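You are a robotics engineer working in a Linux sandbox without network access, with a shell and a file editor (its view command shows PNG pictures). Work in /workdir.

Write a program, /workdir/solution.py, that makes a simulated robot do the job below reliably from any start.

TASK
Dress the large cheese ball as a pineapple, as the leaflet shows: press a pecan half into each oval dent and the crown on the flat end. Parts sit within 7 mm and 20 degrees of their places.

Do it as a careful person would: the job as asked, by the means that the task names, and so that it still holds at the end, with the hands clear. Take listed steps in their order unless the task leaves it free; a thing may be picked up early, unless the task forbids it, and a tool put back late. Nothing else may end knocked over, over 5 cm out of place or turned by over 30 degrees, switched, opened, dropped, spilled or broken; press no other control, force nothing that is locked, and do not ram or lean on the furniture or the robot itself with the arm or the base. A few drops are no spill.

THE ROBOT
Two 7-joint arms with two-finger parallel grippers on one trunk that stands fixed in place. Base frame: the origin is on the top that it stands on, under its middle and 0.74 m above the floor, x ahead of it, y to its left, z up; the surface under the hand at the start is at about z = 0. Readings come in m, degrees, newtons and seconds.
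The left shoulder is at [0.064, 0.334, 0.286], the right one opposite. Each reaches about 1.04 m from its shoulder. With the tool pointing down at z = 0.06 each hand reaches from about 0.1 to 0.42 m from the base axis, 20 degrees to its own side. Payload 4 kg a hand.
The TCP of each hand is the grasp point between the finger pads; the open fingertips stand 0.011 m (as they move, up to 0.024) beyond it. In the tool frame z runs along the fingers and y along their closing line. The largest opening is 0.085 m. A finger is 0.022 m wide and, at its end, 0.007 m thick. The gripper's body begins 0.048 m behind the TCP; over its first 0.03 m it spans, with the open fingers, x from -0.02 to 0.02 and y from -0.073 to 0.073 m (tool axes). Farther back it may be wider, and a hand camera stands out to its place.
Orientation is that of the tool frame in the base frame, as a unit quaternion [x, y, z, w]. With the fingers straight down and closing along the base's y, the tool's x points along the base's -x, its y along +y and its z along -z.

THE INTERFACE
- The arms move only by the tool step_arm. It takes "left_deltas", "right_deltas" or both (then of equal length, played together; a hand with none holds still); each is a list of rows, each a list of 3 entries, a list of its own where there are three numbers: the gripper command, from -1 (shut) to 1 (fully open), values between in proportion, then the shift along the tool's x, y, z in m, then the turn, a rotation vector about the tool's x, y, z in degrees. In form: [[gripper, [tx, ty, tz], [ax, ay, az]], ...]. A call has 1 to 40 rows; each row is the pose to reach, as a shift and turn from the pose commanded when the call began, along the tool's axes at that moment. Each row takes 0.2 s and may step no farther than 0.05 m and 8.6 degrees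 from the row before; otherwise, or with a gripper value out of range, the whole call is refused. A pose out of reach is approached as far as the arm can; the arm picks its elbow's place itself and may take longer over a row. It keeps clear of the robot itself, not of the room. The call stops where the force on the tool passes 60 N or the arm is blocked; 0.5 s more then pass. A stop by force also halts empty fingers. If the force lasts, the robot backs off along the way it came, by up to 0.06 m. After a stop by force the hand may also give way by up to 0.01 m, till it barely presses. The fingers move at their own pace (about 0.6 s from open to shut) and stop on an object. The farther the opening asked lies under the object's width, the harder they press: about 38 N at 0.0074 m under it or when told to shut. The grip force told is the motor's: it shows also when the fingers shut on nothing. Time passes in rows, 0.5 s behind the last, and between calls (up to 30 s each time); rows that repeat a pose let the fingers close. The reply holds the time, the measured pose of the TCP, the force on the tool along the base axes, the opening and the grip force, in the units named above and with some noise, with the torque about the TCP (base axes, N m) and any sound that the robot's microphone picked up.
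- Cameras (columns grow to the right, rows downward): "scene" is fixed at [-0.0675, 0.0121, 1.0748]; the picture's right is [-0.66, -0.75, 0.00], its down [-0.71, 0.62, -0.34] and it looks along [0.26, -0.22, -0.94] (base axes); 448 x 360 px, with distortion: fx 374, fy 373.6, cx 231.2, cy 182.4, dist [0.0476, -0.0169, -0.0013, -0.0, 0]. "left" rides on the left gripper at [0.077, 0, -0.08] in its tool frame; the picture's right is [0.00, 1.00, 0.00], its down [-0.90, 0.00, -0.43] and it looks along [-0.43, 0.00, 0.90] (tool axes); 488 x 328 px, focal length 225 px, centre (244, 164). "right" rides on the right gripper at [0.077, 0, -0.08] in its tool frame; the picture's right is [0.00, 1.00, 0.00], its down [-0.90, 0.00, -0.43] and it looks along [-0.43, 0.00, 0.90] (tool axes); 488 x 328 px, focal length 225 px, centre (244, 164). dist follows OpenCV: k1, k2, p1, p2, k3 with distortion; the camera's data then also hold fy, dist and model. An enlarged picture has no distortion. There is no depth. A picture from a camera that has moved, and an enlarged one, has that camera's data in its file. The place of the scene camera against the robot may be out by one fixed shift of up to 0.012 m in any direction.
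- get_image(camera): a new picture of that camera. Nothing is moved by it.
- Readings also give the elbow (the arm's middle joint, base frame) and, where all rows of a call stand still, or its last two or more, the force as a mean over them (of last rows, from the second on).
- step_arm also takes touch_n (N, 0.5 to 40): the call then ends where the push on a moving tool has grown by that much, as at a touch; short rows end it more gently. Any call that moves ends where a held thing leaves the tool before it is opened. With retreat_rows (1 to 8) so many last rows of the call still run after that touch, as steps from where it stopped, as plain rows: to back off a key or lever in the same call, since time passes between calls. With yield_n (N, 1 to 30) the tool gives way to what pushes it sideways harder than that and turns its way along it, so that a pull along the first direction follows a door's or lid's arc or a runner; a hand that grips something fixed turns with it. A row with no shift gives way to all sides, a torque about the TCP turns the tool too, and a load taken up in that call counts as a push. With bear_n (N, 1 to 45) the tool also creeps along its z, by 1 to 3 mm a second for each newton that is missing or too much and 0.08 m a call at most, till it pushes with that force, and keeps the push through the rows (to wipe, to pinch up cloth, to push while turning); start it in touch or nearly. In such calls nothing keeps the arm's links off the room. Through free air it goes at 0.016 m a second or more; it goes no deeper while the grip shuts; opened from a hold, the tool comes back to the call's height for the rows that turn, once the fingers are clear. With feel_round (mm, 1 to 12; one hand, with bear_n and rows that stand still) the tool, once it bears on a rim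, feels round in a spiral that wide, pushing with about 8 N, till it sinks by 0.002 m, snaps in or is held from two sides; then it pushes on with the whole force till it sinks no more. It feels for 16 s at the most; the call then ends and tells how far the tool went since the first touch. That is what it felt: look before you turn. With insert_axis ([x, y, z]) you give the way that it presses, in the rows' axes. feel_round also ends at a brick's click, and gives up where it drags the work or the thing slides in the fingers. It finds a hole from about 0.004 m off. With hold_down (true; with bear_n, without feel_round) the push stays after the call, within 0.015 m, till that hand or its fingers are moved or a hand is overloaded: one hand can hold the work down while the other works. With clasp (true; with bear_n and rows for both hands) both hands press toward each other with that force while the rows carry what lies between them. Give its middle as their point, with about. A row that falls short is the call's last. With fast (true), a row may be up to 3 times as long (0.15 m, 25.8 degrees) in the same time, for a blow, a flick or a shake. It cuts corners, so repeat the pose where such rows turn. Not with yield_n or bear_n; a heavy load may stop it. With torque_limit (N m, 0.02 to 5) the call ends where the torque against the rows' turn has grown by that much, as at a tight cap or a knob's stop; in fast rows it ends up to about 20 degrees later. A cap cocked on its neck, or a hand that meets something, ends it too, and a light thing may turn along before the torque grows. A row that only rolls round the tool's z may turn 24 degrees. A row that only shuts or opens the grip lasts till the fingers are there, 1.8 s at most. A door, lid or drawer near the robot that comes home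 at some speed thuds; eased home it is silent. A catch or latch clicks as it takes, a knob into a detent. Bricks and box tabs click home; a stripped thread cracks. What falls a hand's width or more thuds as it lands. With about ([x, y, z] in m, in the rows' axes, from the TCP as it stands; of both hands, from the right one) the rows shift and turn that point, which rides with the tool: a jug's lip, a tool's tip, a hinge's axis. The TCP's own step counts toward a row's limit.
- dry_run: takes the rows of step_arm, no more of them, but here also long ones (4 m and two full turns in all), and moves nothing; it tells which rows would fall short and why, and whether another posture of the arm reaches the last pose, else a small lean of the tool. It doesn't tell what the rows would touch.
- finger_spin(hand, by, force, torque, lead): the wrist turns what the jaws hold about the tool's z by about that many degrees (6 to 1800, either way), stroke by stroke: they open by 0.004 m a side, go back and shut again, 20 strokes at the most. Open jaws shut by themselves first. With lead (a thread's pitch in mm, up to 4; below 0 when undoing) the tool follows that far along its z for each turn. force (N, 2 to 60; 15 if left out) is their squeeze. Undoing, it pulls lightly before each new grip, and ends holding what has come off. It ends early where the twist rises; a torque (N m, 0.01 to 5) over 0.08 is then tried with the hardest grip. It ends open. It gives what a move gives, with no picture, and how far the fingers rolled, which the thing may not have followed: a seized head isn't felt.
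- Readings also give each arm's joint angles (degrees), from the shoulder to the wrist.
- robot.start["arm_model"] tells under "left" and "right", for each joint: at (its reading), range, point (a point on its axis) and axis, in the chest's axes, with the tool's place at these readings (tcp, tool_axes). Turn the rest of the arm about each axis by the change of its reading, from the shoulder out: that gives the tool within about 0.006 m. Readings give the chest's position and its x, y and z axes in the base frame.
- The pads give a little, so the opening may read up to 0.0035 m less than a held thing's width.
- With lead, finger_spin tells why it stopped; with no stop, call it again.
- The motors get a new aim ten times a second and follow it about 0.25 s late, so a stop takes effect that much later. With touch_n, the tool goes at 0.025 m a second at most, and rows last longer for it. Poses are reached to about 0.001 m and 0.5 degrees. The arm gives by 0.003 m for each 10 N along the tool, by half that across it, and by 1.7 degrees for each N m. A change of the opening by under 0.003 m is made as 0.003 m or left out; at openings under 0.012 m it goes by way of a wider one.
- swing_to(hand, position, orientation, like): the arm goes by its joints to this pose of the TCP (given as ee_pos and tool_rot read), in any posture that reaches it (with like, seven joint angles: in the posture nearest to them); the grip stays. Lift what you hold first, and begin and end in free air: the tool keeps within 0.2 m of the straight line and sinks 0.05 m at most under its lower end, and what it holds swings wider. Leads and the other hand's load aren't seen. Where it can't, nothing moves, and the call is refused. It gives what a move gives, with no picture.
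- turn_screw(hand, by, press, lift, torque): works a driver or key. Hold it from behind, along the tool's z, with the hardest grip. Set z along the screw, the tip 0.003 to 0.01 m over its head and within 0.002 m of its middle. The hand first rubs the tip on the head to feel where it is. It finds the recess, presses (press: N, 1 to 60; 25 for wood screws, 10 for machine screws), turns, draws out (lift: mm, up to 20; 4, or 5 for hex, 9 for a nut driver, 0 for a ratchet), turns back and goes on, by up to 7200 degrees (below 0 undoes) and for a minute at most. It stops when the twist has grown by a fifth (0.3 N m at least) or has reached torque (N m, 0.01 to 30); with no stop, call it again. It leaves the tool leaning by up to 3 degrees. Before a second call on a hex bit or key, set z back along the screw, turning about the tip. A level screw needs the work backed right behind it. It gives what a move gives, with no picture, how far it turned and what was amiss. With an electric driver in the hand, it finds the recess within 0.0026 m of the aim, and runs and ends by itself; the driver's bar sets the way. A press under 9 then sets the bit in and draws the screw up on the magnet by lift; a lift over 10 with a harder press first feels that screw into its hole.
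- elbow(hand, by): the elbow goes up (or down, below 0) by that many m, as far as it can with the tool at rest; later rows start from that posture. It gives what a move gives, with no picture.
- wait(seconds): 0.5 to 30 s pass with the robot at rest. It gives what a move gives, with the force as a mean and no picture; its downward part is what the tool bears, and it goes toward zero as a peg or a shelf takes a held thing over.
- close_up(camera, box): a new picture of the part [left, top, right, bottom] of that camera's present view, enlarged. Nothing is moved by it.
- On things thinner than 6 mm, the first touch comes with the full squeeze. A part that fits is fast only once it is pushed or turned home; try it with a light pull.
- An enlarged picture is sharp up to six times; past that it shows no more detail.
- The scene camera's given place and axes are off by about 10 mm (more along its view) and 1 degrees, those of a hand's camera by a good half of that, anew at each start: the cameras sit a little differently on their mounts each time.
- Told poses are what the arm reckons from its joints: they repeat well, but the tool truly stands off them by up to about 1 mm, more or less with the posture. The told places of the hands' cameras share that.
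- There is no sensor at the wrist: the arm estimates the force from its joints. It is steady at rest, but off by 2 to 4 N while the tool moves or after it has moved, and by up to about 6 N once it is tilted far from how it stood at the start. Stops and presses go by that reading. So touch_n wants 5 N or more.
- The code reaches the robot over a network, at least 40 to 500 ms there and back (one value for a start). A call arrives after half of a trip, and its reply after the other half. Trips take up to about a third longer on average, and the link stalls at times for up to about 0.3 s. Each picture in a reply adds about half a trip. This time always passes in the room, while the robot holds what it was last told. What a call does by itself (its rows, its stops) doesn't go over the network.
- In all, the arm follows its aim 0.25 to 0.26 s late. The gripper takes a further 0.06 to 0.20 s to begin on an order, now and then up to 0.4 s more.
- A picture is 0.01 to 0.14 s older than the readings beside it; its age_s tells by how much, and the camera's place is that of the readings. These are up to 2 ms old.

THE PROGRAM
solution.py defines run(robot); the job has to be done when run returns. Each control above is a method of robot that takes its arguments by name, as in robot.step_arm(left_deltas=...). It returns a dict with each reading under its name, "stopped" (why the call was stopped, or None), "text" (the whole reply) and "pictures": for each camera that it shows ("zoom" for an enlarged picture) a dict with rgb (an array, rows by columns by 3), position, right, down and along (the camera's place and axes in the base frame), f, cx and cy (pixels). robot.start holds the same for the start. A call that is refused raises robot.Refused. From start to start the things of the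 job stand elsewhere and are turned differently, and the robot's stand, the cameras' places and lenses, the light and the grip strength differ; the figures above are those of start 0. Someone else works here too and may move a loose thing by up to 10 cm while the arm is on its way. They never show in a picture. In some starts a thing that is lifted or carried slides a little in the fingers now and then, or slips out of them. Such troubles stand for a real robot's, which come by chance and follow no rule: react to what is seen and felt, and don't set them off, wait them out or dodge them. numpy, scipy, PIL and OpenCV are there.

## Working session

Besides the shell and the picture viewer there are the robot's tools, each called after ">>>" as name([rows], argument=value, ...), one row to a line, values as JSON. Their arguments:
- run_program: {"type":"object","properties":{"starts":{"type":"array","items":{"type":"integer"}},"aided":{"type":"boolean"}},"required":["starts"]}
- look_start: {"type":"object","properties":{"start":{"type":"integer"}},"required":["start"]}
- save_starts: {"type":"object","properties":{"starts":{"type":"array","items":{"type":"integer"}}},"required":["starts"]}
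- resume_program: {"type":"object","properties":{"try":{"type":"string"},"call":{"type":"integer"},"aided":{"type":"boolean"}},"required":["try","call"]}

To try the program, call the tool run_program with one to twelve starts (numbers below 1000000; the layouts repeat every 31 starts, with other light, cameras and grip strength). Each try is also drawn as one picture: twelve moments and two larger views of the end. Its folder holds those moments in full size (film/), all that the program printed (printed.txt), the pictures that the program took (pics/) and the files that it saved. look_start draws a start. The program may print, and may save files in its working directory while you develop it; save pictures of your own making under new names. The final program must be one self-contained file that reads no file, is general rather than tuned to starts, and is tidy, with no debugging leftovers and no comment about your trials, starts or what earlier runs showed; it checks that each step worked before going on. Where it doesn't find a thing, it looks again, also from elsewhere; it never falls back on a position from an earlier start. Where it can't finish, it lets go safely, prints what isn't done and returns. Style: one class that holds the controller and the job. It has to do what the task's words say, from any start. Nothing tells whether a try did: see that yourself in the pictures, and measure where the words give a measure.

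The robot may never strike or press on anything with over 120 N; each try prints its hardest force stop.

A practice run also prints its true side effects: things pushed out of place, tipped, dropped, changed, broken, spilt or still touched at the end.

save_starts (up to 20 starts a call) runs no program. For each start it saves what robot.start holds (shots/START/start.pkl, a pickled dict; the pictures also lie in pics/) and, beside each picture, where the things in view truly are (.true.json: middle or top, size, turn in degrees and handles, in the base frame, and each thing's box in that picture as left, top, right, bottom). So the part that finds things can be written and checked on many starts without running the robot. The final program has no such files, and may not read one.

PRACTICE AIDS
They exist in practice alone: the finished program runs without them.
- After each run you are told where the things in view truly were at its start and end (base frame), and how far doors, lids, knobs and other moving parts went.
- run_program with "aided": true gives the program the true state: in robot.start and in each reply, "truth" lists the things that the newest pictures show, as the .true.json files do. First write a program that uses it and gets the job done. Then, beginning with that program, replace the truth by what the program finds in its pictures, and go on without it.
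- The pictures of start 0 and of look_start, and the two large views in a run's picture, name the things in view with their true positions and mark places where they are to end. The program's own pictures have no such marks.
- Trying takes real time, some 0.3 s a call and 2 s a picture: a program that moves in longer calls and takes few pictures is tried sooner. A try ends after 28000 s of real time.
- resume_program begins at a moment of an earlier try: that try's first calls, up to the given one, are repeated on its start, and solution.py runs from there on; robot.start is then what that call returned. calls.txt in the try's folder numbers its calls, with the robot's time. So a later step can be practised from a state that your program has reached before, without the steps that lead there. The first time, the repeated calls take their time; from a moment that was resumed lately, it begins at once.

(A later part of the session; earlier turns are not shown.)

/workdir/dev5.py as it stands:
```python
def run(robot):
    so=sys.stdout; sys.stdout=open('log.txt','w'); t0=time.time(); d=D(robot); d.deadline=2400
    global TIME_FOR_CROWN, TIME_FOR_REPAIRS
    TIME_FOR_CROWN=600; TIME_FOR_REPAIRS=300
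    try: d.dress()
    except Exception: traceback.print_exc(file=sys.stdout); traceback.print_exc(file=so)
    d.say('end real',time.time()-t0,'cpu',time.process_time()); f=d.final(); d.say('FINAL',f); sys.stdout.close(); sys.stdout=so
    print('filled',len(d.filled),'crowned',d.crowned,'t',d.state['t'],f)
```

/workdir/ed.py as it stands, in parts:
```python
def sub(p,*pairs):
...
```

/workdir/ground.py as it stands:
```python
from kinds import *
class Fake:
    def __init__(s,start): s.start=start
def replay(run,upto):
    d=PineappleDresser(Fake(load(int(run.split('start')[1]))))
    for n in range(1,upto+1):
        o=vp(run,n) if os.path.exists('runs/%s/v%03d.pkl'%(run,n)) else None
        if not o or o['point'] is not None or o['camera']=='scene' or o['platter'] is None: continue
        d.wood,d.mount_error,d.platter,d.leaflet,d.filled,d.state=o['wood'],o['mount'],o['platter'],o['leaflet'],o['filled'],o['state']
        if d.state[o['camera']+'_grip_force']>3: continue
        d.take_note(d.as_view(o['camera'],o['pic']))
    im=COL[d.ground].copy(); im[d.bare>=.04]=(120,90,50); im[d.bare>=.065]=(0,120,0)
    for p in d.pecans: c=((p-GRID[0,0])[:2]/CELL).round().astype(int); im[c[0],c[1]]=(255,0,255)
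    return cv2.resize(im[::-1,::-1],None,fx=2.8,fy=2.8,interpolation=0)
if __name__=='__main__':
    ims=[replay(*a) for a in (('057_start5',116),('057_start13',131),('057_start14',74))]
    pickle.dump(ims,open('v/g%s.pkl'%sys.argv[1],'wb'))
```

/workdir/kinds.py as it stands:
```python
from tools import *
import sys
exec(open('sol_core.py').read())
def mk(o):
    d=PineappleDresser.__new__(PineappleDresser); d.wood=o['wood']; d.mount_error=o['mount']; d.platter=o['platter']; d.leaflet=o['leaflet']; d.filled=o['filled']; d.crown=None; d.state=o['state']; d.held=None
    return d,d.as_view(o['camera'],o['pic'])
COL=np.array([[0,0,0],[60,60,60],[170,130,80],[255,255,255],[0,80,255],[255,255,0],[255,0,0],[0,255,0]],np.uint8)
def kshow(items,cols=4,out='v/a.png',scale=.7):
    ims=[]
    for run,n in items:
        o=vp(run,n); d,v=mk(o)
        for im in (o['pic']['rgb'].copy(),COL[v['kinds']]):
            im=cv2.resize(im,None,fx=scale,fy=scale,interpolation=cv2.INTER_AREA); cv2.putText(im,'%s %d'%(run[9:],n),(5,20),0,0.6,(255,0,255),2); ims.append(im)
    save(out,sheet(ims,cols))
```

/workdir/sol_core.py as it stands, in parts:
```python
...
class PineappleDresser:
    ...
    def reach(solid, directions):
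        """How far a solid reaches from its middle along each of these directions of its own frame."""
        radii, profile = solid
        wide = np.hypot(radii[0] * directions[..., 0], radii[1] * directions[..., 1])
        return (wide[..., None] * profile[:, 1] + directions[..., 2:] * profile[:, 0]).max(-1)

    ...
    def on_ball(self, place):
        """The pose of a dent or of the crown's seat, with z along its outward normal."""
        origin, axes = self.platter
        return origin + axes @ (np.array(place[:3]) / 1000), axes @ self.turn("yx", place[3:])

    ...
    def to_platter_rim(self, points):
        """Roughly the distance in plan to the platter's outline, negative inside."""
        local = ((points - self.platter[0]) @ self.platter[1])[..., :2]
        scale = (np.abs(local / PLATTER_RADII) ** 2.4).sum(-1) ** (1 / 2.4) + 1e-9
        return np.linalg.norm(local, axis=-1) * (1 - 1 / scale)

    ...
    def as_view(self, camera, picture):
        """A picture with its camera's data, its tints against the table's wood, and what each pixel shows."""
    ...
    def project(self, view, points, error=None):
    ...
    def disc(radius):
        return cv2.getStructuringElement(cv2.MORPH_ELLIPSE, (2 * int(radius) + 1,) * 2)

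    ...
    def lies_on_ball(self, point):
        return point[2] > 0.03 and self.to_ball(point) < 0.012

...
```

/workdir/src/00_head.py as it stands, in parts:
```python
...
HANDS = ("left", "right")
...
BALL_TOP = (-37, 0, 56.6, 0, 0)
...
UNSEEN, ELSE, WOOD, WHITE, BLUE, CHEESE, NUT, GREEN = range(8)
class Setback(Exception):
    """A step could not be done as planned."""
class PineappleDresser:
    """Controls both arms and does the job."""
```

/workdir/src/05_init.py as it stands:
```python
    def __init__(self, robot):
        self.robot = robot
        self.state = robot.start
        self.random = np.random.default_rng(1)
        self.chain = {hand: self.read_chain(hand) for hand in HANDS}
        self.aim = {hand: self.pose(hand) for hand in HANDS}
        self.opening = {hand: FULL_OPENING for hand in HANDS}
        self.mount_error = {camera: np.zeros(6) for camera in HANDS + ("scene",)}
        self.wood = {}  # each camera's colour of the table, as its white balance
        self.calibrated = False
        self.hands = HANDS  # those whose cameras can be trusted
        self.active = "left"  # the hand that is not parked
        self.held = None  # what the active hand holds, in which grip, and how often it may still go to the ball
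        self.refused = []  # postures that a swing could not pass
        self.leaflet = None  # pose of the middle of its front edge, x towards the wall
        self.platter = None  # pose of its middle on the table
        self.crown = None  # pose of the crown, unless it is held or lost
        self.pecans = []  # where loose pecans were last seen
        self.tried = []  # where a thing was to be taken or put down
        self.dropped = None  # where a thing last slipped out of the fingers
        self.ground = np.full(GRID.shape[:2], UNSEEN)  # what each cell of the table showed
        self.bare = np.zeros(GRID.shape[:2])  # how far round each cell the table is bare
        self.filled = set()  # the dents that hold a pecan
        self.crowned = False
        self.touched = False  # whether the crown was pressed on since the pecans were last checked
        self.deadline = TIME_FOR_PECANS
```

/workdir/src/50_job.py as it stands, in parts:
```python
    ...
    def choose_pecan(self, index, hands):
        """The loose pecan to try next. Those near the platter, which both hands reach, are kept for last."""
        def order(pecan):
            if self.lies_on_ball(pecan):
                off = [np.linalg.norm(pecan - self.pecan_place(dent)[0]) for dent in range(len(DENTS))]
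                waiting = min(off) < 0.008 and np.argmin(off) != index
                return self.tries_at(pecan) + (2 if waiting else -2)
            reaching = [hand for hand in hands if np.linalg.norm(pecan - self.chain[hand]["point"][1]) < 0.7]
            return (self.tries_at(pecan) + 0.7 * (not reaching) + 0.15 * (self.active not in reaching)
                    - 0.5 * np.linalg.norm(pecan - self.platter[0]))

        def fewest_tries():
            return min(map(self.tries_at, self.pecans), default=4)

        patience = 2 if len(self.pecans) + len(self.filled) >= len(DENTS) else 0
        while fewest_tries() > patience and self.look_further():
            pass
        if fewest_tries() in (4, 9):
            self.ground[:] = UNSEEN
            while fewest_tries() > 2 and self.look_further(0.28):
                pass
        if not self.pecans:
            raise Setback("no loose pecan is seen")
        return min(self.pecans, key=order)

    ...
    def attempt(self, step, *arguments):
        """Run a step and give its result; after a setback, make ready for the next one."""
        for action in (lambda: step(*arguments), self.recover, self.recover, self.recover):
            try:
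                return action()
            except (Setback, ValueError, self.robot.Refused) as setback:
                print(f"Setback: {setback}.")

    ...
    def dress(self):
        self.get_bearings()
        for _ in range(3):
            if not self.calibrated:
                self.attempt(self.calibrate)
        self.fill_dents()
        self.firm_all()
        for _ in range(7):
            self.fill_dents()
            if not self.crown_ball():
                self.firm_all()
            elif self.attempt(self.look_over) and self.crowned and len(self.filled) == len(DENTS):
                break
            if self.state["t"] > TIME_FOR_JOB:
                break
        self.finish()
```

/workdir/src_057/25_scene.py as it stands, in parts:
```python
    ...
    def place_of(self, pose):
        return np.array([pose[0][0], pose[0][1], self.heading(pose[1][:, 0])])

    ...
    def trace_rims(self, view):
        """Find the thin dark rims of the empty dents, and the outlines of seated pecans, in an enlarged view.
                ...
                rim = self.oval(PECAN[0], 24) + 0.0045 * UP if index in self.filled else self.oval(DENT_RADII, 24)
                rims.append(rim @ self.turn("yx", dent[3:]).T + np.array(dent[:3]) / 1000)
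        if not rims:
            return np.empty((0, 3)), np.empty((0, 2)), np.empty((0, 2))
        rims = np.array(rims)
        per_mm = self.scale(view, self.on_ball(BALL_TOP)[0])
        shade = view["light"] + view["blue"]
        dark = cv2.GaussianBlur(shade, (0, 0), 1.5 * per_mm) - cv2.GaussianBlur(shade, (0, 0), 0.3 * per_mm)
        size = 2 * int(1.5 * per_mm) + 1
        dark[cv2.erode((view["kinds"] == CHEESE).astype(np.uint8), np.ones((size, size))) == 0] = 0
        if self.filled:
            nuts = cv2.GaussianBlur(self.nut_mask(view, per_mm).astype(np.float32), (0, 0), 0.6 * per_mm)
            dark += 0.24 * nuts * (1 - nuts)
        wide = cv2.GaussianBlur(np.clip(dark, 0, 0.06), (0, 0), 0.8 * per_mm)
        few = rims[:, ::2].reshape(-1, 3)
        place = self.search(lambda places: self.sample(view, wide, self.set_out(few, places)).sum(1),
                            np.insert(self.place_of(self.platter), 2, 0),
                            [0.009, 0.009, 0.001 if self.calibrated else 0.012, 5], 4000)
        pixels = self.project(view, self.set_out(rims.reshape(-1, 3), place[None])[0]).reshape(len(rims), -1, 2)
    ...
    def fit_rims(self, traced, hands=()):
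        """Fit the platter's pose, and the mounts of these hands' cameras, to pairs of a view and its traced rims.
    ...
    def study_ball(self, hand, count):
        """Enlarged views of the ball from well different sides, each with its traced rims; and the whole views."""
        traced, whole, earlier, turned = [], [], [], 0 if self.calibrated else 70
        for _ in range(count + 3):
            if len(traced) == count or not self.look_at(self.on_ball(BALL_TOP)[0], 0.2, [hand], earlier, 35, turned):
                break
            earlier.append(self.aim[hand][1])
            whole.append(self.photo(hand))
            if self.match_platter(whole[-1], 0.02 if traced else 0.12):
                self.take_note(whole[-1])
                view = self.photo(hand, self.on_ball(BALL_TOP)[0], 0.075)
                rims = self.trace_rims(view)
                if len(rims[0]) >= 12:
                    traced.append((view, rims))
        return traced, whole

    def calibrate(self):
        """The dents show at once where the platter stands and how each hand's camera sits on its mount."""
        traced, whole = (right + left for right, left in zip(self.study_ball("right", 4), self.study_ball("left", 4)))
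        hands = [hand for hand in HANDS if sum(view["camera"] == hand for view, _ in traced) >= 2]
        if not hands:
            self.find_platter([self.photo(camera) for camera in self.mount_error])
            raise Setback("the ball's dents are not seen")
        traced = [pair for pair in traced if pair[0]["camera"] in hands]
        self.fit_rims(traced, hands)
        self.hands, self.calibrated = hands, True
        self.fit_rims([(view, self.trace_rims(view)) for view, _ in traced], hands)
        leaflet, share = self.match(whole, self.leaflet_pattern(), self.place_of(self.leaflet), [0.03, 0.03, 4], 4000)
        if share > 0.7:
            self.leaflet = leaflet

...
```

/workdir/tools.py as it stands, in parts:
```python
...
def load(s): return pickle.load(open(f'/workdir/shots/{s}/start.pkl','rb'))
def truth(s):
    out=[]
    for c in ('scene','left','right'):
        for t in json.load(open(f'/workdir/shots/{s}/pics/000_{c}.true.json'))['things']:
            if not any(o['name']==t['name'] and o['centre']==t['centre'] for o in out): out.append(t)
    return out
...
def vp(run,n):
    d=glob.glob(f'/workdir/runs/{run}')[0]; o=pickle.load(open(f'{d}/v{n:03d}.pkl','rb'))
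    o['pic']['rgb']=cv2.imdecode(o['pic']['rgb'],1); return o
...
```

View /workdir/v/a.png

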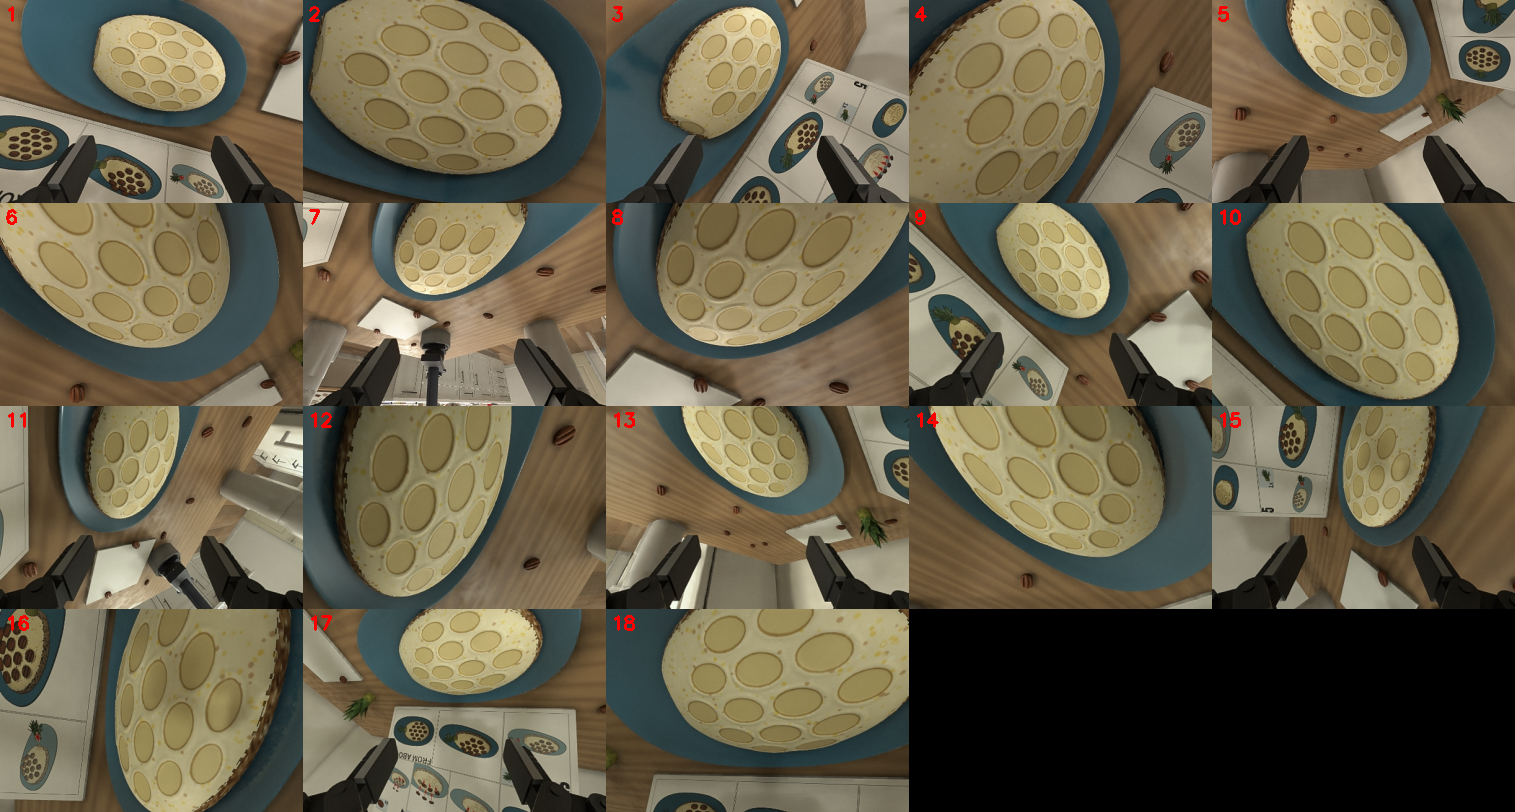

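```bash
cd /workdir && python3 -c "
from kinds import *
kshow([('059_start10',n) for n in (1,2,4,6,10,12)],cols=4,scale=.7)
for r,n in (('059_start10',2),('059_start10',10),('054_start10',2),('059_start2',2),('059_start3',2),('059_start13',2)):
    o=vp(r,n); d,v=mk(o); c=d.project(v,d.on_ball(BALL_TOP)[0]).astype(int); s=np.s_[c[1]-60:c[1]+60,c[0]-60:c[0]+60]
    print(r,n,o['wood'],np.percentile(v['red'][s],(5,50,95)).round(3),np.percentile(v['blue'][s],(5,50,95)).round(3))
"; grep -h " fit " runs/05[3-9]_start10/log.txt | cut -c1-90 | head; cat colours.py | head -40
```

```text
059_start10 2 {'scene': (np.float32(0.21380758), np.float32(-0.37123156)), 'right': (np.float32(0.26706505), np.float32(-0.40311956)), 'left': (np.float32(0.22836828), np.float32(-0.42437983))} [-0.188 -0.143 -0.09 ] [-0.116 -0.02   0.148]
059_start10 10 {'scene': (np.float32(0.21380758), np.float32(-0.37123156)), 'right': (np.float32(0.26706505), np.float32(-0.40311956)), 'left': (np.float32(0.22836828), np.float32(-0.42437983))} [-0.183 -0.14  -0.096] [-0.092 -0.016  0.155]
[110 c46 p18] fit [96, 66, 70, 54] 0.34 [  0.358   -0.0841 -46.7101] ('left', array([ 1.7,
[110 c46 p18] fit [97, 45, 68, 54] 0.32 [  0.358   -0.0841 -46.7364] ('left', array([ 1.4,
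[114 c45 p18] fit [80, 64, 74, 54] 0.36 [  0.3577  -0.0842 -47.0814] ('left', array([ 2.3,
[114 c45 p18] fit [81, 45, 76, 52] 0.32 [  0.358   -0.084  -46.6408] ('left', array([ 1.5,
[324 c197 p48] fit [101, 44, 66] 0.46 [  0.3581  -0.0836 -46.8743] ([0.361, -0.084, 0.029]
[116 c46 p18] fit [34, 12, 88, 65, 74] 0.36 [  0.3579  -0.084  -46.8809] ('left', array([ 
[116 c46 p18] fit [23, 27, 89, 45, 75] 0.38 [  0.3579  -0.0839 -46.635 ] ('left', array([ 
[661 c313 p123] fit [98, 45, 75] 0.67 [  0.3577  -0.0835 -46.4099] ([0.361, -0.084, 0.029]
from ground import *
for s in sorted(int(x) for x in os.listdir('shots')):
    st=load(s); d=PineappleDresser(Fake(st)); T=truth(s); out=[]
    for cam in ('left','right'):
        v=d.as_view(cam,st['pictures'][cam]); eye=v['position']; o=cam[0]+':'
        def stat(P):
            P=np.array(P).reshape(-1,3); px=d.project(v,P); ok=(px[:,1]<175)&(px[:,1]>0)&(px[:,0]>0)&(px[:,0]<487)&(np.linalg.norm(P-eye,axis=1)<.65); P=P[ok]
            return d.sample(v,v['kinds'],P),d.sample(v,v['red'],P),d.sample(v,v['blue'],P)
        B=[np.array(t['centre'])+d.turn('z',t['yaw'])@[x*t['size'][0],y*t['size'][1],.004] for t in T if t['name']=='pecan board' for x in np.linspace(-.35,.35,8) for y in np.linspace(-.35,.35,8)]
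        k,r,b=stat(B); k2=k[(k!=NUT)]
        o+=' board %s'%('W%.2f C%.2f (%.2f %.2f)'%((k2==WHITE).mean(),(k2==CHEESE).mean(),np.median(r),np.median(b)) if len(k2)>10 else '-'*26)
        m=cv2.erode((v['kinds']==NUT).astype(np.uint8),np.ones((3,3)))>0; m[175:]=0
        if m.sum()>30:
            mar=v['red'][m]-np.interp(v['blue'][m],(-.2,0,.2),(.19,.13,-.03)); o+=' nut %.2f %.2f margin %.2f'%(np.median(v['red'][m]),np.median(v['blue'][m]),np.median(mar))
        out.append(o.ljust(64))
    print('%2d'%s,*out)Traceback (most recent call last):
  File "<string>", line 5, in <module>
    o=vp(r,n); d,v=mk(o); c=d.project(v,d.on_ball(BALL_TOP)[0]).astype(int); s=np.s_[c[1]-60:c[1]+60,c[0]-60:c[0]+60]
  File "/workdir/tools.py", line 39, in vp
    d=glob.glob(f'/workdir/runs/{run}')[0]; o=pickle.load(open(f'{d}/v{n:03d}.pkl','rb'))
                                                          ~~~~^^^^^^^^^^^^^^^^^^^^^^^^^^
FileNotFoundError: [Errno 2] No such file or directory: '/workdir/runs/054_start10/v002.pkl'
```

View /workdir/v/a.png

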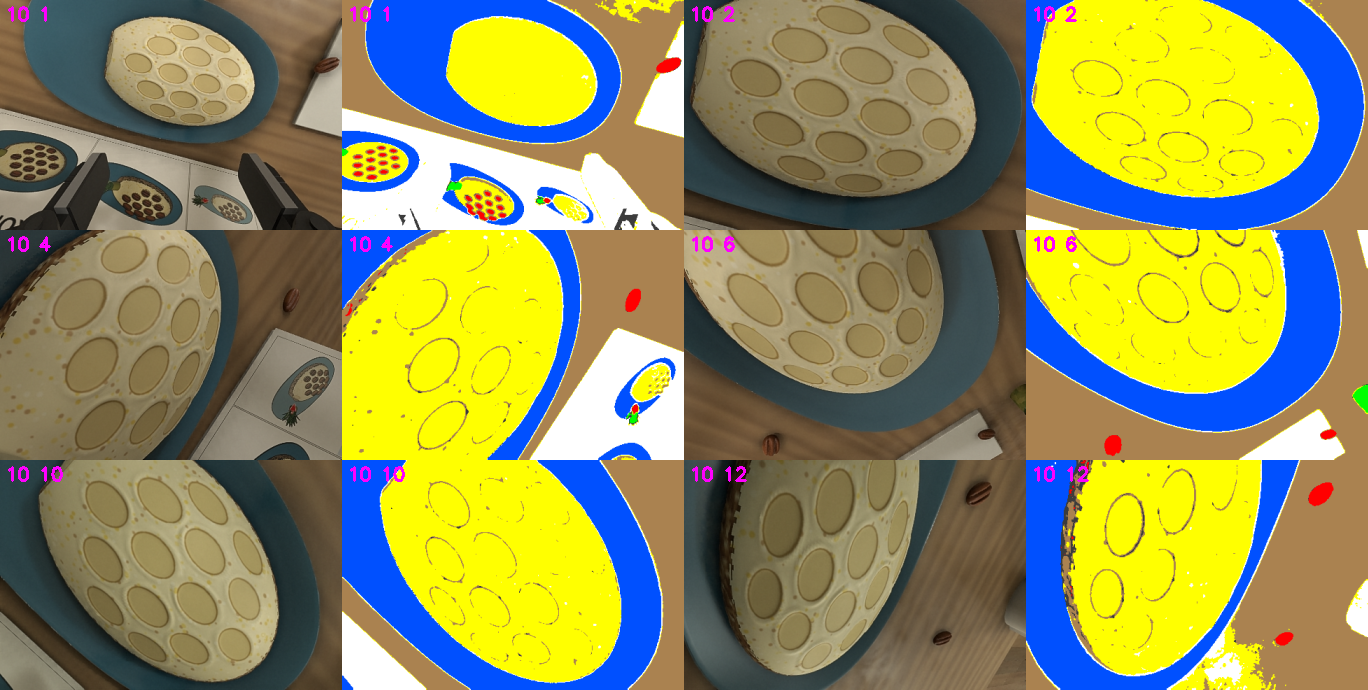

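```bash
cd /workdir && cat > cal.py <<'EOF'
from kinds import *
from ground import Fake
from multiprocessing import Pool
def one(dirn):
    s=int(dirn.split('start')[1]); d=PineappleDresser(Fake(load(s))); traced=[]
    for n in range(1,24):
        f='%s/v%03d.pkl'%(dirn,n)
        if not os.path.exists(f): continue
        o=vp(dirn[5:],n)
        if o['radius']==.036: break
        if o['radius']!=.075: continue
        d.wood,d.platter,d.leaflet=o['wood'],o['platter'],o['leaflet']
        v=d.as_view(o['camera'],o['pic']); r=d.trace_rims(v); T=o['truth']
        if len(r[0])>=12: traced.append((v,r))
    if not traced: return dirn+' none'
    hands=[h for h in HANDS if sum(v['camera']==h for v,_ in traced)>=2]
    traced=[p for p in traced if p[0]['camera'] in hands]
    m0=d.fit_rims(traced,hands); n0=[len(r[0]) for v,r in traced]; d.calibrated=True; e0=dict(d.mount_error)
    tr=[(v,d.trace_rims(v)) for v,_ in traced]; m=d.fit_rims(tr,hands)
    b=[t for t in truth(s) if t['name']=='large cheese ball'][0]
    return '%s %s -> %s mis %.2f off %s %s'%(dirn[5:],n0,[len(r[0]) for v,r in tr],m,((d.place_of(d.platter)-[*b['centre'][:2],b['yaw']])*[1e3,1e3,1]).round(1),' '.join('%s %.1fmm %.2f° d%.1f'%(h[0],1e3*np.linalg.norm(d.mount_error[h][:3]),np.degrees(np.linalg.norm(d.mount_error[h][3:])),1e3*np.linalg.norm((d.mount_error[h]-e0[h])[:3])) for h in hands))
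if __name__=='__main__':
    seen={}
    for dirn in sorted(glob.glob('runs/0[56]*_start*')):
        if os.path.exists(dirn+'/v002.pkl'): seen[dirn.split('start')[1]]=dirn
    for r in Pool(2).imap(one,sorted(seen.values())): print(r,flush=True)
EOF
cat > e.py <<'EOF'
from ed import sub
sub('src/25_scene.py',
("""        size = 2 * int(1.5 * per_mm) + 1
        dark[cv2.erode((view["kinds"] == CHEESE).astype(np.uint8), np.ones((size, size))) == 0] = 0
""","""        cheese = cv2.morphologyEx((view["kinds"] == CHEESE).astype(np.uint8), cv2.MORPH_CLOSE, self.disc(2 * per_mm))
        dark[cv2.erode(cheese, self.disc(1.8 * per_mm)) == 0] = 0
"""))
EOF
python3 cal.py > /tmp/before.txt; python3 e.py && ./mk.sh dev13.py && python3 cal.py > /tmp/after.txt; cut -d' ' -f1- /tmp/before.txt | sed 's/\[.*\] -> //' | cut -c1-150; echo; cat /tmp/after.txt | cut -c1-200
```

```text
053_start25 [154, 57, 83, 92, 220, 120, 129, 104] mis 0.48 off [0.8 1.4 1.4] l 8.5mm 1.07° d0.1 r 3.4mm 1.28° d0.3
053_start28 [82, 38, 109, 75, 95, 88, 91] mis 0.46 off [-0.5 -1.4  0.9] l 17.9mm 1.05° d0.3 r 8.8mm 1.00° d0.3
059_start0 [142, 16, 86, 100, 103, 61, 28] mis 0.29 off [0.1 1.2 0. ] l 6.4mm 0.32° d0.9 r 6.6mm 0.41° d0.1
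059_start10 [89, 47, 75] mis 0.31 off [-3.   0.2 -0.5] l 3.3mm 0.89° d0.9
059_start11 [303, 153, 122, 128, 110, 53] mis 0.38 off [ 0.1  1.  -0.7] l 5.5mm 0.77° d0.1 r 5.2mm 0.61° d0.1
059_start13 [81, 79, 92, 0, 108, 35, 58, 104] mis 0.42 off [ 1.7  0.9 -0.4] l 6.0mm 1.00° d0.2 r 8.2mm 1.64° d1.7
059_start14 [57, 45, 148, 61, 78, 102] mis 0.32 off [0.6 1.2 0.1] l 5.9mm 0.93° d0.1 r 4.5mm 1.92° d2.2
059_start2 [105, 81, 75, 53, 263, 141, 125, 159] mis 0.43 off [0.8 0.6 1. ] l 8.8mm 1.43° d0.1 r 6.0mm 0.85° d0.1
059_start21 [193, 69, 123, 121, 84, 46, 77] mis 0.38 off [0.4 1.9 0.2] l 10.1mm 0.71° d0.8 r 7.5mm 0.99° d0.1
059_start26 [105, 104, 96, 67, 148, 49, 56, 113] mis 0.54 off [-1.2  0.2  1.2] l 4.1mm 0.50° d0.8 r 2.7mm 1.34° d2.5
059_start3 [244, 81, 128, 143, 97, 37, 76] mis 0.31 off [0.4 0.9 0.6] l 5.5mm 1.00° d0.3 r 9.9mm 1.01° d0.1
059_start4 [170, 143, 75, 93, 131, 75, 70, 83] mis 0.37 off [-1.   1.3  0.8] l 14.7mm 0.97° d1.5 r 10.7mm 0.58° d0.3
059_start5 [260, 152, 93, 94, 84, 55, 49] mis 0.45 off [ 0.1  0.5 -0.1] l 6.4mm 1.03° d0.3 r 12.4mm 1.16° d0.2
059_start9 [124, 98, 90, 174, 84, 151, 138] mis 0.35 off [0.5 1.  0.3] l 8.6mm 0.50° d0.4 r 11.2mm 0.67° d0.3

053_start25 [336, 240, 183, 212, 336, 216, 229, 234] -> [335, 239, 207, 212, 336, 214, 229, 234] mis 0.56 off [0.7 1.5 1.3] l 8.1mm 0.95° d0.1 r 4.5mm 1.18° d0.2
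053_start28 [314, 233, 211, 188, 220, 214, 225, 216, 216] -> [314, 256, 211, 187, 220, 215, 225, 216, 216] mis 0.45 off [-0.4 -1.4  0.9] l 17.4mm 0.99° d0.1 r 8.7mm 0.66° d0.0
059_start0 [336, 260, 240, 237, 336, 233, 216, 196] -> [336, 260, 240, 237, 336, 257, 216, 221] mis 0.31 off [ 0.1  1.  -0.1] l 6.7mm 0.54° d0.2 r 5.5mm 0.17° d0.0
059_start10 [336, 141, 190, 206, 336, 203, 240, 182, 255] -> [336, 239, 192, 206, 336, 183, 240, 182, 255] mis 0.65 off [-2.5  0.6 -0.3] l 4.2mm 0.72° d0.3 r 12.9mm 0.48° d0.4
059_start11 [335, 191, 213, 228, 335, 214, 239, 263] -> [336, 191, 213, 228, 335, 214, 240, 239] mis 0.38 off [ 0.7  1.2 -0.2] l 6.0mm 1.11° d0.2 r 5.2mm 0.75° d0.1
059_start13 [311, 239, 217, 188, 336, 192, 216, 205] -> [310, 240, 206, 188, 336, 192, 216, 205] mis 0.52 off [ 1.9  0.9 -0.1] l 6.4mm 0.79° d0.2 r 7.3mm 0.98° d0.3
059_start14 [312, 302, 336, 236, 222, 214] -> [288, 278, 335, 235, 222, 214] mis 0.44 off [0.7 1.3 0.3] l 6.5mm 0.85° d0.1 r 0.5mm 0.96° d0.2
059_start2 [336, 213, 213, 223, 336, 239, 187, 214] -> [336, 213, 213, 223, 336, 239, 187, 215] mis 0.54 off [0.3 0.7 0.5] l 9.5mm 1.19° d0.1 r 2.0mm 0.29° d0.0
059_start21 [336, 259, 263, 237, 336, 213, 256, 287] -> [336, 259, 263, 237, 336, 213, 256, 288] mis 0.52 off [1.3 1.8 0.3] l 9.5mm 0.99° d0.0 r 6.3mm 0.49° d0.1
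059_start26 [336, 192, 212, 209, 190, 336, 222, 242, 216] -> [336, 192, 212, 209, 190, 336, 222, 242, 216] mis 0.71 off [-1.1  0.1  1.1] l 2.9mm 0.97° d0.1 r 4.2mm 0.87° d0.1
059_start3 [336, 259, 263, 237, 335, 215, 228, 264] -> [336, 259, 263, 237, 336, 216, 228, 240] mis 0.45 off [0.8 0.6 0.4] l 3.7mm 0.85° d0.0 r 9.7mm 0.98° d0.1
059_start4 [335, 280, 216, 191, 324, 192, 208, 108, 140] -> [335, 279, 216, 191, 336, 200, 184, 188, 238] mis 0.39 off [-1.   1.2  0.3] l 14.5mm 0.56° d0.4 r 10.1mm 0.67° d0.1
059_start5 [322, 208, 221, 212, 288, 199, 210] -> [322, 208, 221, 187, 288, 200, 210] mis 0.53 off [ 0.3  0.6 -0.4] l 8.5mm 1.31° d0.1 r 12.7mm 1.29° d0.2
059_start9 [312, 336, 216, 336, 215, 254, 212] -> [312, 336, 216, 336, 215, 256, 264] mis 0.34 off [0.5 1.  0.2] l 8.4mm 0.53° d0.1 r 11.5mm 0.62° d0.1
```

```bash
cd /workdir && cat > e.py <<'EOF'
from ed import sub
sub('src/25_scene.py',
("if len(rims[0]) >= 12:","if len(rims[0]) >= 40:"),
("""        traced, whole = (right + left for""","""        self.calibrated = False
        traced, whole = (right + left for"""),
("""        self.fit_rims([(view, self.trace_rims(view)) for view, _ in traced], hands)
""","""        misfit = self.fit_rims([(view, self.trace_rims(view)) for view, _ in traced], hands)
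        if misfit > 1.5 or np.abs(list(self.mount_error.values())).max() > 0.045:
            self.mount_error, self.calibrated = {camera: np.zeros(6) for camera in self.mount_error}, False
            raise Setback("the views of the ball's dents do not agree")
"""))
sub('src/50_job.py',("            if not self.calibrated:\n                self.attempt(self.calibrate)","            if not self.calibrated or len(self.hands) < 2:\n                self.attempt(self.calibrate)"))
EOF
python3 e.py; grep -v "park\|match\|recover dev\|=== dent" runs/059_start13/log.txt | cut -c1-170 | sed -n '/EPISODE 11/,$p' | head -60
```

```text
[617 c388 p136] EPISODE 11 True 51
[617 c391 p139] MON end  | [-15.  78.  13.] yaw -7 tilt 180 | [-69.  52.  41.] yaw 6 tilt 39 | [-26. -54.  45.] yaw 2 tilt 35 | [-69. -54.  42.] yaw -5 tilt 39
[617 c391 p139] inspect pecan [ 0.053 -0.12   0.008] hints 11
[624 c397 p142]    -> [ 0.0546 -0.1226  0.0045] yaw 53 tilt 0 flat True mis 0.23 [1, 1] true ([0.055, -0.122, 0.005], -126.0, 0)
[624 c397 p142] inspect pecan [ 0.595 -0.22   0.008] hints 11
[632 c403 p145]    -> [ 0.5963 -0.2288  0.0046] yaw -11 tilt 0 flat True mis 0.21 [1, 1] true ([0.597, -0.228, 0.005], -11.0, 0)
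[632 c403 p145] take right cost 0.0 gap 0.0060 w 0.0181 tilt 0 clear 0.059 
    lifted dev [0.3 0.4 0.4] F [-1.  -0.7 -1. ] w 0.0165 gf 13.1 
[655 c418 p150] MON dropped 10  | [-14.  79.  13.] yaw -7 tilt 180 | [-69.  52.  41.] yaw 6 tilt 39 | [-26. -54.  45.] yaw 2 tilt 35 | [-69. -54.  42.] yaw -5 tilt 39 | [
[655 c418 p150] locate_platter
[664 c427 p156] fit [108, 79, 83] 0.79 [   0.3266   -0.182  -146.0187] ([0.326, -0.183, 0.029], -145.0, 0)
[667 c429 p157] look_further True 0
[674 c433 p158] look_further True 0
[686 c438 p159] look_further True 0
[688 c440 p160] look_further True 0
[700 c445 p161] look_further True 0
[702 c447 p162] look_further True 0
[707 c450 p163] look_further True 0
[709 c452 p164] look_further True 0
[712 c454 p165] look_further True 0
[712 c454 p165]    route right None 21.8s [-14.  34. -22.  86. -18.  46.  67.] [ 97.  24. -55. 112.  59.  44. -98.]
[735 c455 p165]    route right 3 12.6s [-14.  34. -22.  86. -18.  46.  67.] [ 97.  24. -55. 112.  59.  44. -98.]
[769 c463 p166] look_further True 0
[769 c463 p166]    route right 4 4.9s [ 99.  23. -52. 112.  58.  43. -96.] [ 19.  18.  29.  95. -18.  61.  46.]
[795 c471 p167] look_further True 1
[795 c471 p167] look_further True 1
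[798 c473 p168] look_further True 1
[813 c479 p169] look_further True 1
[813 c479 p169] look_further False 1
[813 c479 p169] inspect pecan [ 0.388 -0.23   0.008] hints 1
Setback: its shape is not seen clearly.
[832 c489 p173] locate_platter
[841 c498 p179] fit [113, 93, 85] 0.77 [   0.3268   -0.1822 -145.6423] ([0.326, -0.183, 0.029], -145.0, 0)
[841 c498 p179] look_further False 0
[845 c500 p180] look_further True 1
[845 c500 p180] inspect pecan [ 0.393 -0.234  0.008] hints 1
Setback: its shape is not seen clearly.
[858 c509 p185] look_further True 2
[858 c509 p185] inspect pecan [ 0.359 -0.408  0.008] hints 2
Setback: it is not where it was seen.
[863 c513 p187] look_further True 1
[873 c516 p188] look_further True 1
[877 c519 p189] look_further True 1
[877 c519 p189] inspect pecan [ 0.384 -0.228  0.03 ] hints 1
Setback: its shape is not seen clearly.
[891 c528 p194] look_further True 1
[898 c532 p195] look_further True 1
[904 c536 p196] look_further True 1
[913 c539 p197] look_further True 1
[931 c545 p198] look_further True 1
[947 c551 p199] look_further True 1
[947 c551 p199]    route right 5 11.5s [-13.   4.   6. 112. -10.  58.  54.] [ 109.   28.  -46.  100.   53.   54. -121.]
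[982 c561 p200] look_further True 1
[987 c564 p201] look_further True 1
[987 c564 p201] look_further True 1
[1007 c573 p202] look_further True 1
[1026 c578 p203] look_further True 1
[1040 c583 p204] look_further True 1
[1055 c588 p205] look_further True 1
[1073 c595 p206] look_further True 1
```

```bash
cd /workdir && grep -v "park\|match\|recover dev\|=== dent" runs/059_start11/log.txt | cut -c1-170 | sed -n '3,/EPISODE 12/p' | head -70; grep -h "MON dropped" runs/059_*/log.txt | awk -F'|' '{for(i=2;i<=NF;i++) print $i}' | grep -v "tilt 3[5-9]" | sort | uniq | awk '{printf "%s; ",$0}'
```

```text
[69 c31 p16] inspect pecan [0.351 0.246 0.008] hints 13
[79 c36 p19]    -> [0.3425 0.2314 0.0128] yaw 45 tilt 0 flat True mis 0.34 [1, 1] true ([0.342, 0.231, 0.013], -134.0, 0)
[79 c36 p19] take left cost 0.0 gap 0.0060 w 0.0181 tilt 0 clear 0.068 
    lifted dev [-0.  -0.8  0.3] F [-0.5  1.2 -0.3] w 0.0165 gf 15.2 
[103 c51 p24] MON dropped 11  | [-25. -61.  39.] yaw 0 tilt 35
[103 c51 p24] locate_platter
[118 c60 p30] fit [101, 108, 57] 0.34 [  0.3834  -0.1259 -90.5564] ([0.383, -0.127, 0.029], -90.0, 0)
[118 c60 p30] inspect pecan [ 0.323 -0.095  0.042] hints 1
[139 c68 p33]    -> [ 0.3225 -0.0993  0.0393] yaw 88 tilt 36 flat True mis 0.37 [1, 1] true ([0.322, -0.1, 0.039], 89.0, 35)
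[139 c68 p33] take left cost 0.0 gap 0.0060 w 0.0181 tilt 36 clear 0.053 
    lifted dev [-0.1  0.3  0. ] F [ 0.5 -1.1 -0.5] w 0.0165 gf 15.7 
[176 c88 p35]    press left True lean 0 F0 0.5 2.0:0.0 1.4:-0.1 0.7:-0.4 0.7:-0.3 0.0:2.1 0.1:1.9 -0.1:3.4
[185 c94 p37]    lay_in 11 False [ 0.8 -1.5] [ 0.9 -3.2] w 0.0165
[199 c102 p37]    press left True lean 0 F0 -0.9 5.5:0.0 3.8:0.6 2.7:0.6 1.2:0.9 0.7:2.0 0.7:1.9 0.7:4.3
[202 c105 p39]    lay_in 11 True [ 0.6 -1.1] [ 0.9 -1.3] w 0.0209
[207 c109 p40]    in 11 True err [ 0.1 -1.6  0. ] yaw -1 mis 0.19 gr 1.000 TRUE err [-1. -1.  0.] yaw -0 tilt -1
[207 c109 p40] EPISODE 11 True 104
[207 c112 p43] MON end  | [-24. -53.  46.] yaw 1 tilt 35
[207 c112 p43] inspect pecan [0.357 0.383 0.008] hints 13
[225 c119 p46]    -> [0.3553 0.3885 0.0046] yaw 114 tilt 0 flat True mis 0.24 [1, 1] true ([0.355, 0.388, 0.005], -66.0, 0)
[225 c119 p46] take left cost 0.0 gap 0.0060 w 0.0181 tilt 5 clear 0.059 
Setback: the fingers closed on nothing.
[262 c136 p47] inspect pecan [0.478 0.173 0.008] hints 13
[271 c141 p50]    -> [0.4817 0.1721 0.0047] yaw 34 tilt 0 flat True mis 0.30 [1, 1] true ([0.482, 0.172, 0.005], -146.0, 0)
[271 c141 p50] take left cost 0.0 gap 0.0060 w 0.0181 tilt 5 clear 0.042 
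    lifted dev [-0.1 -0.4  0.3] F [-0.6 -1.5 -0.3] w 0.0165 gf 15.9 
[297 c157 p55] MON dropped 12  | [-24. -53.  46.] yaw 1 tilt 35 | [-74.  80.  15.] yaw 6 tilt 150
[297 c157 p55] locate_platter
[312 c166 p61] fit [70, 63, 55] 0.67 [  0.3819  -0.1251 -90.5009] ([0.382, -0.127, 0.029], -90.0, 0)
[312 c166 p61] inspect pecan [ 0.475 -0.051  0.008] hints 1
[330 c174 p65]    -> [ 0.4641 -0.0529  0.0145] yaw -84 tilt 161 flat False mis 0.31 [0, 0, 0] true ([0.464, -0.053, 0.015], -84.0, 150)
[330 c174 p65] take left cost 2.4 gap 0.0060 w 0.0306 tilt 19 clear 0.021 
    lifted dev [-0.1  0.   0.4] F [ 0.6  0.1 -0.8] w 0.0284 gf 9.6 
[347 c182 p66] put_down
[362 c189 p66]    at [ 0.2632 -0.3168  0.092 ]
[362 c189 p66] inspect pecan [ 0.26  -0.32   0.006] hints 1
[386 c201 p70]    -> [ 0.262  -0.3204  0.0041] yaw -47 tilt 180 flat True mis 0.43 [0, 0, 0] true ([0.262, -0.32, 0.005], -47.0, 180)
[386 c201 p70] take left cost 4.3 gap 0.0060 w 0.0181 tilt 65 clear 0.008 
    lifted dev [-0.1 -0.   0.2] F [ 1.6 -0.9 -2.1] w 0.0165 gf 15.3 
[414 c212 p71] put_down
[431 c221 p71]    at [ 0.1731 -0.0869  0.0795]
[431 c221 p71] inspect pecan [ 0.14  -0.12   0.006] hints 1
[443 c228 p74]    -> [ 0.1552 -0.1079  0.0045] yaw 43 tilt 0 flat True mis 0.21 [1, 1] true ([0.154, -0.108, 0.005], -137.0, 0)
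[443 c228 p74] take left cost 0.0 gap 0.0060 w 0.0181 tilt 5 clear 0.024 
    lifted dev [ 0.4 -0.1  0.8] F [-0.2  0.4 -1. ] w 0.0165 gf 15.8 
[482 c250 p76]    press left True lean 5 F0 1.7 2.4:0.1 1.6:-0.1 1.6:-0.1 0.4:0.8 -0.4:1.4 -0.3:2.4 -0.2:4.1
[486 c253 p78]    lay_in 12 True [0.5 1. ] [0.1 1. ] w 0.0209
[491 c257 p79]    in 12 True err [1.4 1.3 0. ] yaw -1 mis 0.16 gr 1.000 TRUE err [ 1.  2. -0.] yaw -1 tilt -1
[491 c257 p79] EPISODE 12 True 194
 [-14.  79.  13.] yaw -7 tilt 180 ;  [-15.  79.  13.] yaw -7 tilt 180 ;  [-20. -84.  15.] yaw 3 tilt 157;  [-22.  87.  15.] yaw -11 tilt 148 ;  [-27. -87.  15.] yaw -3 tilt 151 ;  [-27. -88.  15.] yaw -2 tilt 151 ;  [-32. -87.  15.] yaw -10 tilt 151;  [-36.  77.  18.] yaw -25 tilt 142;  [-63.  84.  15.] yaw 3 tilt 150 ;  [-64.  82.  15.] yaw 5 tilt 151;  [-68. -83.  15.] yaw -11 tilt 150;  [-69. -82.  15.] yaw -2 tilt 153;  [-69. -82.  15.] yaw -6 tilt 151 ;  [-69. -82.  15.] yaw 5 tilt 150 ;  [-70. -82.  15.] yaw -12 tilt 149 ;  [-71.  81.  15.] yaw 3 tilt 153 ;  [-71. -81.  15.] yaw -12 tilt 154 ;  [-72.  80.  15.] yaw 2 tilt 152;  [-72.  82.  15.] yaw 0 tilt 150 ;  [-72. -80.  15.] yaw -14 tilt 152;  [-74.  80.  15.] yaw 6 tilt 150;  [-74.  82.  15.] yaw 5 tilt 150 ;  [-74. -83.  15.] yaw -7 tilt 149; 
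```

```bash
cd /workdir && python3 -c "
from kinds import *
kshow([('059_start13',n) for n in (151,153,155,170,171,172,173,183)],cols=4,scale=.7)"; for s in 3 4 9 26 21 13 11; do echo "-- $s"; grep -B2 -A12 "closed on nothing\|slipped\|no grip fits" runs/059_start$s/log.txt | grep "take \|Setback\|->\|lay_in" | cut -c1-160; done
```

```text
-- 3
[195 c102 p44] take left cost 0.0 gap 0.0060 w 0.0181 tilt 0 clear 0.043 
Setback: the fingers closed on nothing.
[252 c130 p49]    -> [0.1613 0.0415 0.0095] yaw 1 tilt 46 flat False mis 0.25 [1, 1, 1] true ([0.161, 0.043, 0.009], 0.0, 39)
Setback: no grip fits the pecan.
[269 c139 p53]    -> [0.144  0.2484 0.0092] yaw 103 tilt 20 flat False mis 0.19 [1, 1, 1] true ([0.144, 0.249, 0.009], 103.0, 21)
[269 c139 p53] take right cost 2.0 gap 0.0060 w 0.0181 tilt 11 clear 0.029 
[326 c164 p57]    -> [0.1873 0.2317 0.0125] yaw 132 tilt 0 flat True mis 0.18 [1, 1] true ([0.187, 0.231, 0.013], -48.0, 0)
-- 4
[232 c100 p35] take left cost 0.0 gap 0.0060 w 0.0181 tilt 12 clear 0.046 
Setback: the fingers closed on nothing.
[281 c125 p39]    -> [0.1943 0.0405 0.0046] yaw -127 tilt 0 flat True mis 0.22 [1, 1] true ([0.195, 0.04, 0.005], -127.0, 0)
[281 c125 p39] take left cost 0.0 gap 0.0060 w 0.0181 tilt 12 clear 0.022 
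-- 9
[142 c78 p33] take left cost 0.0 gap 0.0060 w 0.0181 tilt 22 clear 0.028 
Setback: it slipped out of the fingers.
[182 c107 p44]    -> [ 0.1868 -0.1847  0.0146] yaw 97 tilt 153 flat False mis 0.31 [0, 0, 0] true ([0.187, -0.185, 0.015], 97.0, 149)
[182 c107 p44] take left cost 3.4 gap 0.0060 w 0.0306 tilt 27 clear 0.016 
[717 c461 p139]    lay_in 10 None [0.6 1. ] [1.  3.1] w 0.0103
Setback: the fingers closed on nothing.
[734 c477 p148]    -> [ 0.3291 -0.185   0.0445] yaw -90 tilt 36 flat True mis 0.31 [1, 1] true ([0.329, -0.184, 0.045], -91.0, 35)
-- 26
[489 c304 p102] take left cost 0.0 gap 0.0060 w 0.0181 tilt 0 clear 0.059 
Setback: the fingers closed on nothing.
Setback: it is not where it was seen.
[534 c331 p107]    -> [ 0.1993 -0.2448  0.0044] yaw -45 tilt 180 flat True mis 0.28 [0, 0] true ([0.199, -0.244, 0.005], -45.0, 180)
[534 c331 p107] take right cost 4.3 gap 0.0060 w 0.0181 tilt 65 clear 0.008 
-- 21
[476 c264 p93]    -> [ 0.1281 -0.0508  0.0046] yaw 96 tilt 0 flat True mis 0.24 [1, 1] true ([0.127, -0.051, 0.005], -85.0, 0)
[476 c264 p93] take left cost 0.0 gap 0.0060 w 0.0181 tilt 7 clear 0.009 
Setback: it slipped out of the fingers.
[498 c277 p97]    -> [ 0.1802 -0.0001  0.0046] yaw 0 tilt 0 flat True mis 0.23 [1, 1] true ([0.179, 0.0, 0.005], 180.0, 0)
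[498 c277 p97] take right cost 0.0 gap 0.0060 w 0.0181 tilt 3 clear 0.020 
-- 13
[316 c174 p60] take right cost 0.0 gap 0.0060 w 0.0181 tilt 0 clear 0.060 
Setback: it slipped out of the fingers.
[350 c196 p70]    -> [ 0.4529 -0.5148  0.0045] yaw 27 tilt 0 flat True mis 0.20 [1, 1] true ([0.453, -0.513, 0.005], -152.0, 0)
[350 c196 p70] take right cost 0.0 gap 0.0060 w 0.0181 tilt 0 clear 0.060 
-- 11
[225 c119 p46]    -> [0.3553 0.3885 0.0046] yaw 114 tilt 0 flat True mis 0.24 [1, 1] true ([0.355, 0.388, 0.005], -66.0, 0)
[225 c119 p46] take left cost 0.0 gap 0.0060 w 0.0181 tilt 5 clear 0.059 
Setback: the fingers closed on nothing.
[271 c141 p50]    -> [0.4817 0.1721 0.0047] yaw 34 tilt 0 flat True mis 0.30 [1, 1] true ([0.482, 0.172, 0.005], -146.0, 0)
[271 c141 p50] take left cost 0.0 gap 0.0060 w 0.0181 tilt 5 clear 0.042 
Setback: it slipped out of the fingers.
[683 c365 p118]    -> [ 0.2784 -0.5061  0.0096] yaw -1 tilt 21 flat False mis 0.23 [1, 1, 1] true ([0.279, -0.506, 0.009], 179.0, 21)
[683 c365 p118] take right cost 2.0 gap 0.0060 w 0.0181 tilt 9 clear 0.065 
[724 c385 p122]    -> [ 0.2888 -0.5509  0.0044] yaw 8 tilt 180 flat True mis 0.19 [0, 0] true ([0.289, -0.551, 0.005], -171.0, 180)
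[724 c385 p122] take right cost 2.8 gap 0.0060 w 0.0200 tilt 0 clear 0.060 
```

View /workdir/v/a.png

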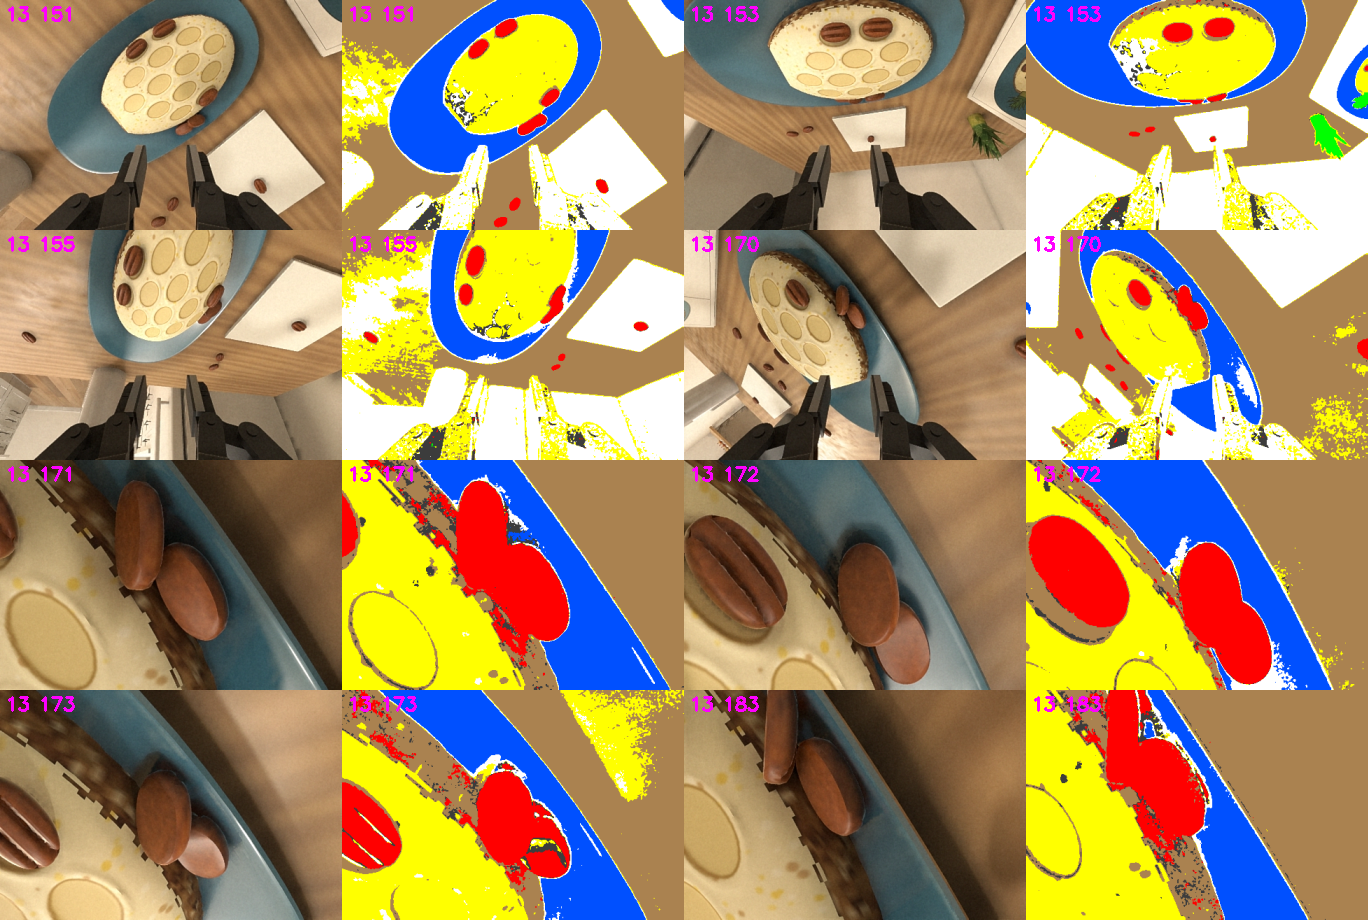

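```bash
cd /workdir
cat > e.py <<'EOF'
from ed import sub
sub('src/50_job.py',
('''        """The loose pecan to try next. Those near the platter, which both hands reach, are kept for last."""
        def order(pecan):
            if self.lies_on_ball(pecan):
''','''        """The loose pecan to try next: fallen ones first, and last those beside the platter, which both hands reach."""
        def order(pecan):
            if self.to_platter_rim(pecan) < 0:
'''))
EOF
python3 e.py; ./mk.sh dev5.py
```

```text
(no output)
```

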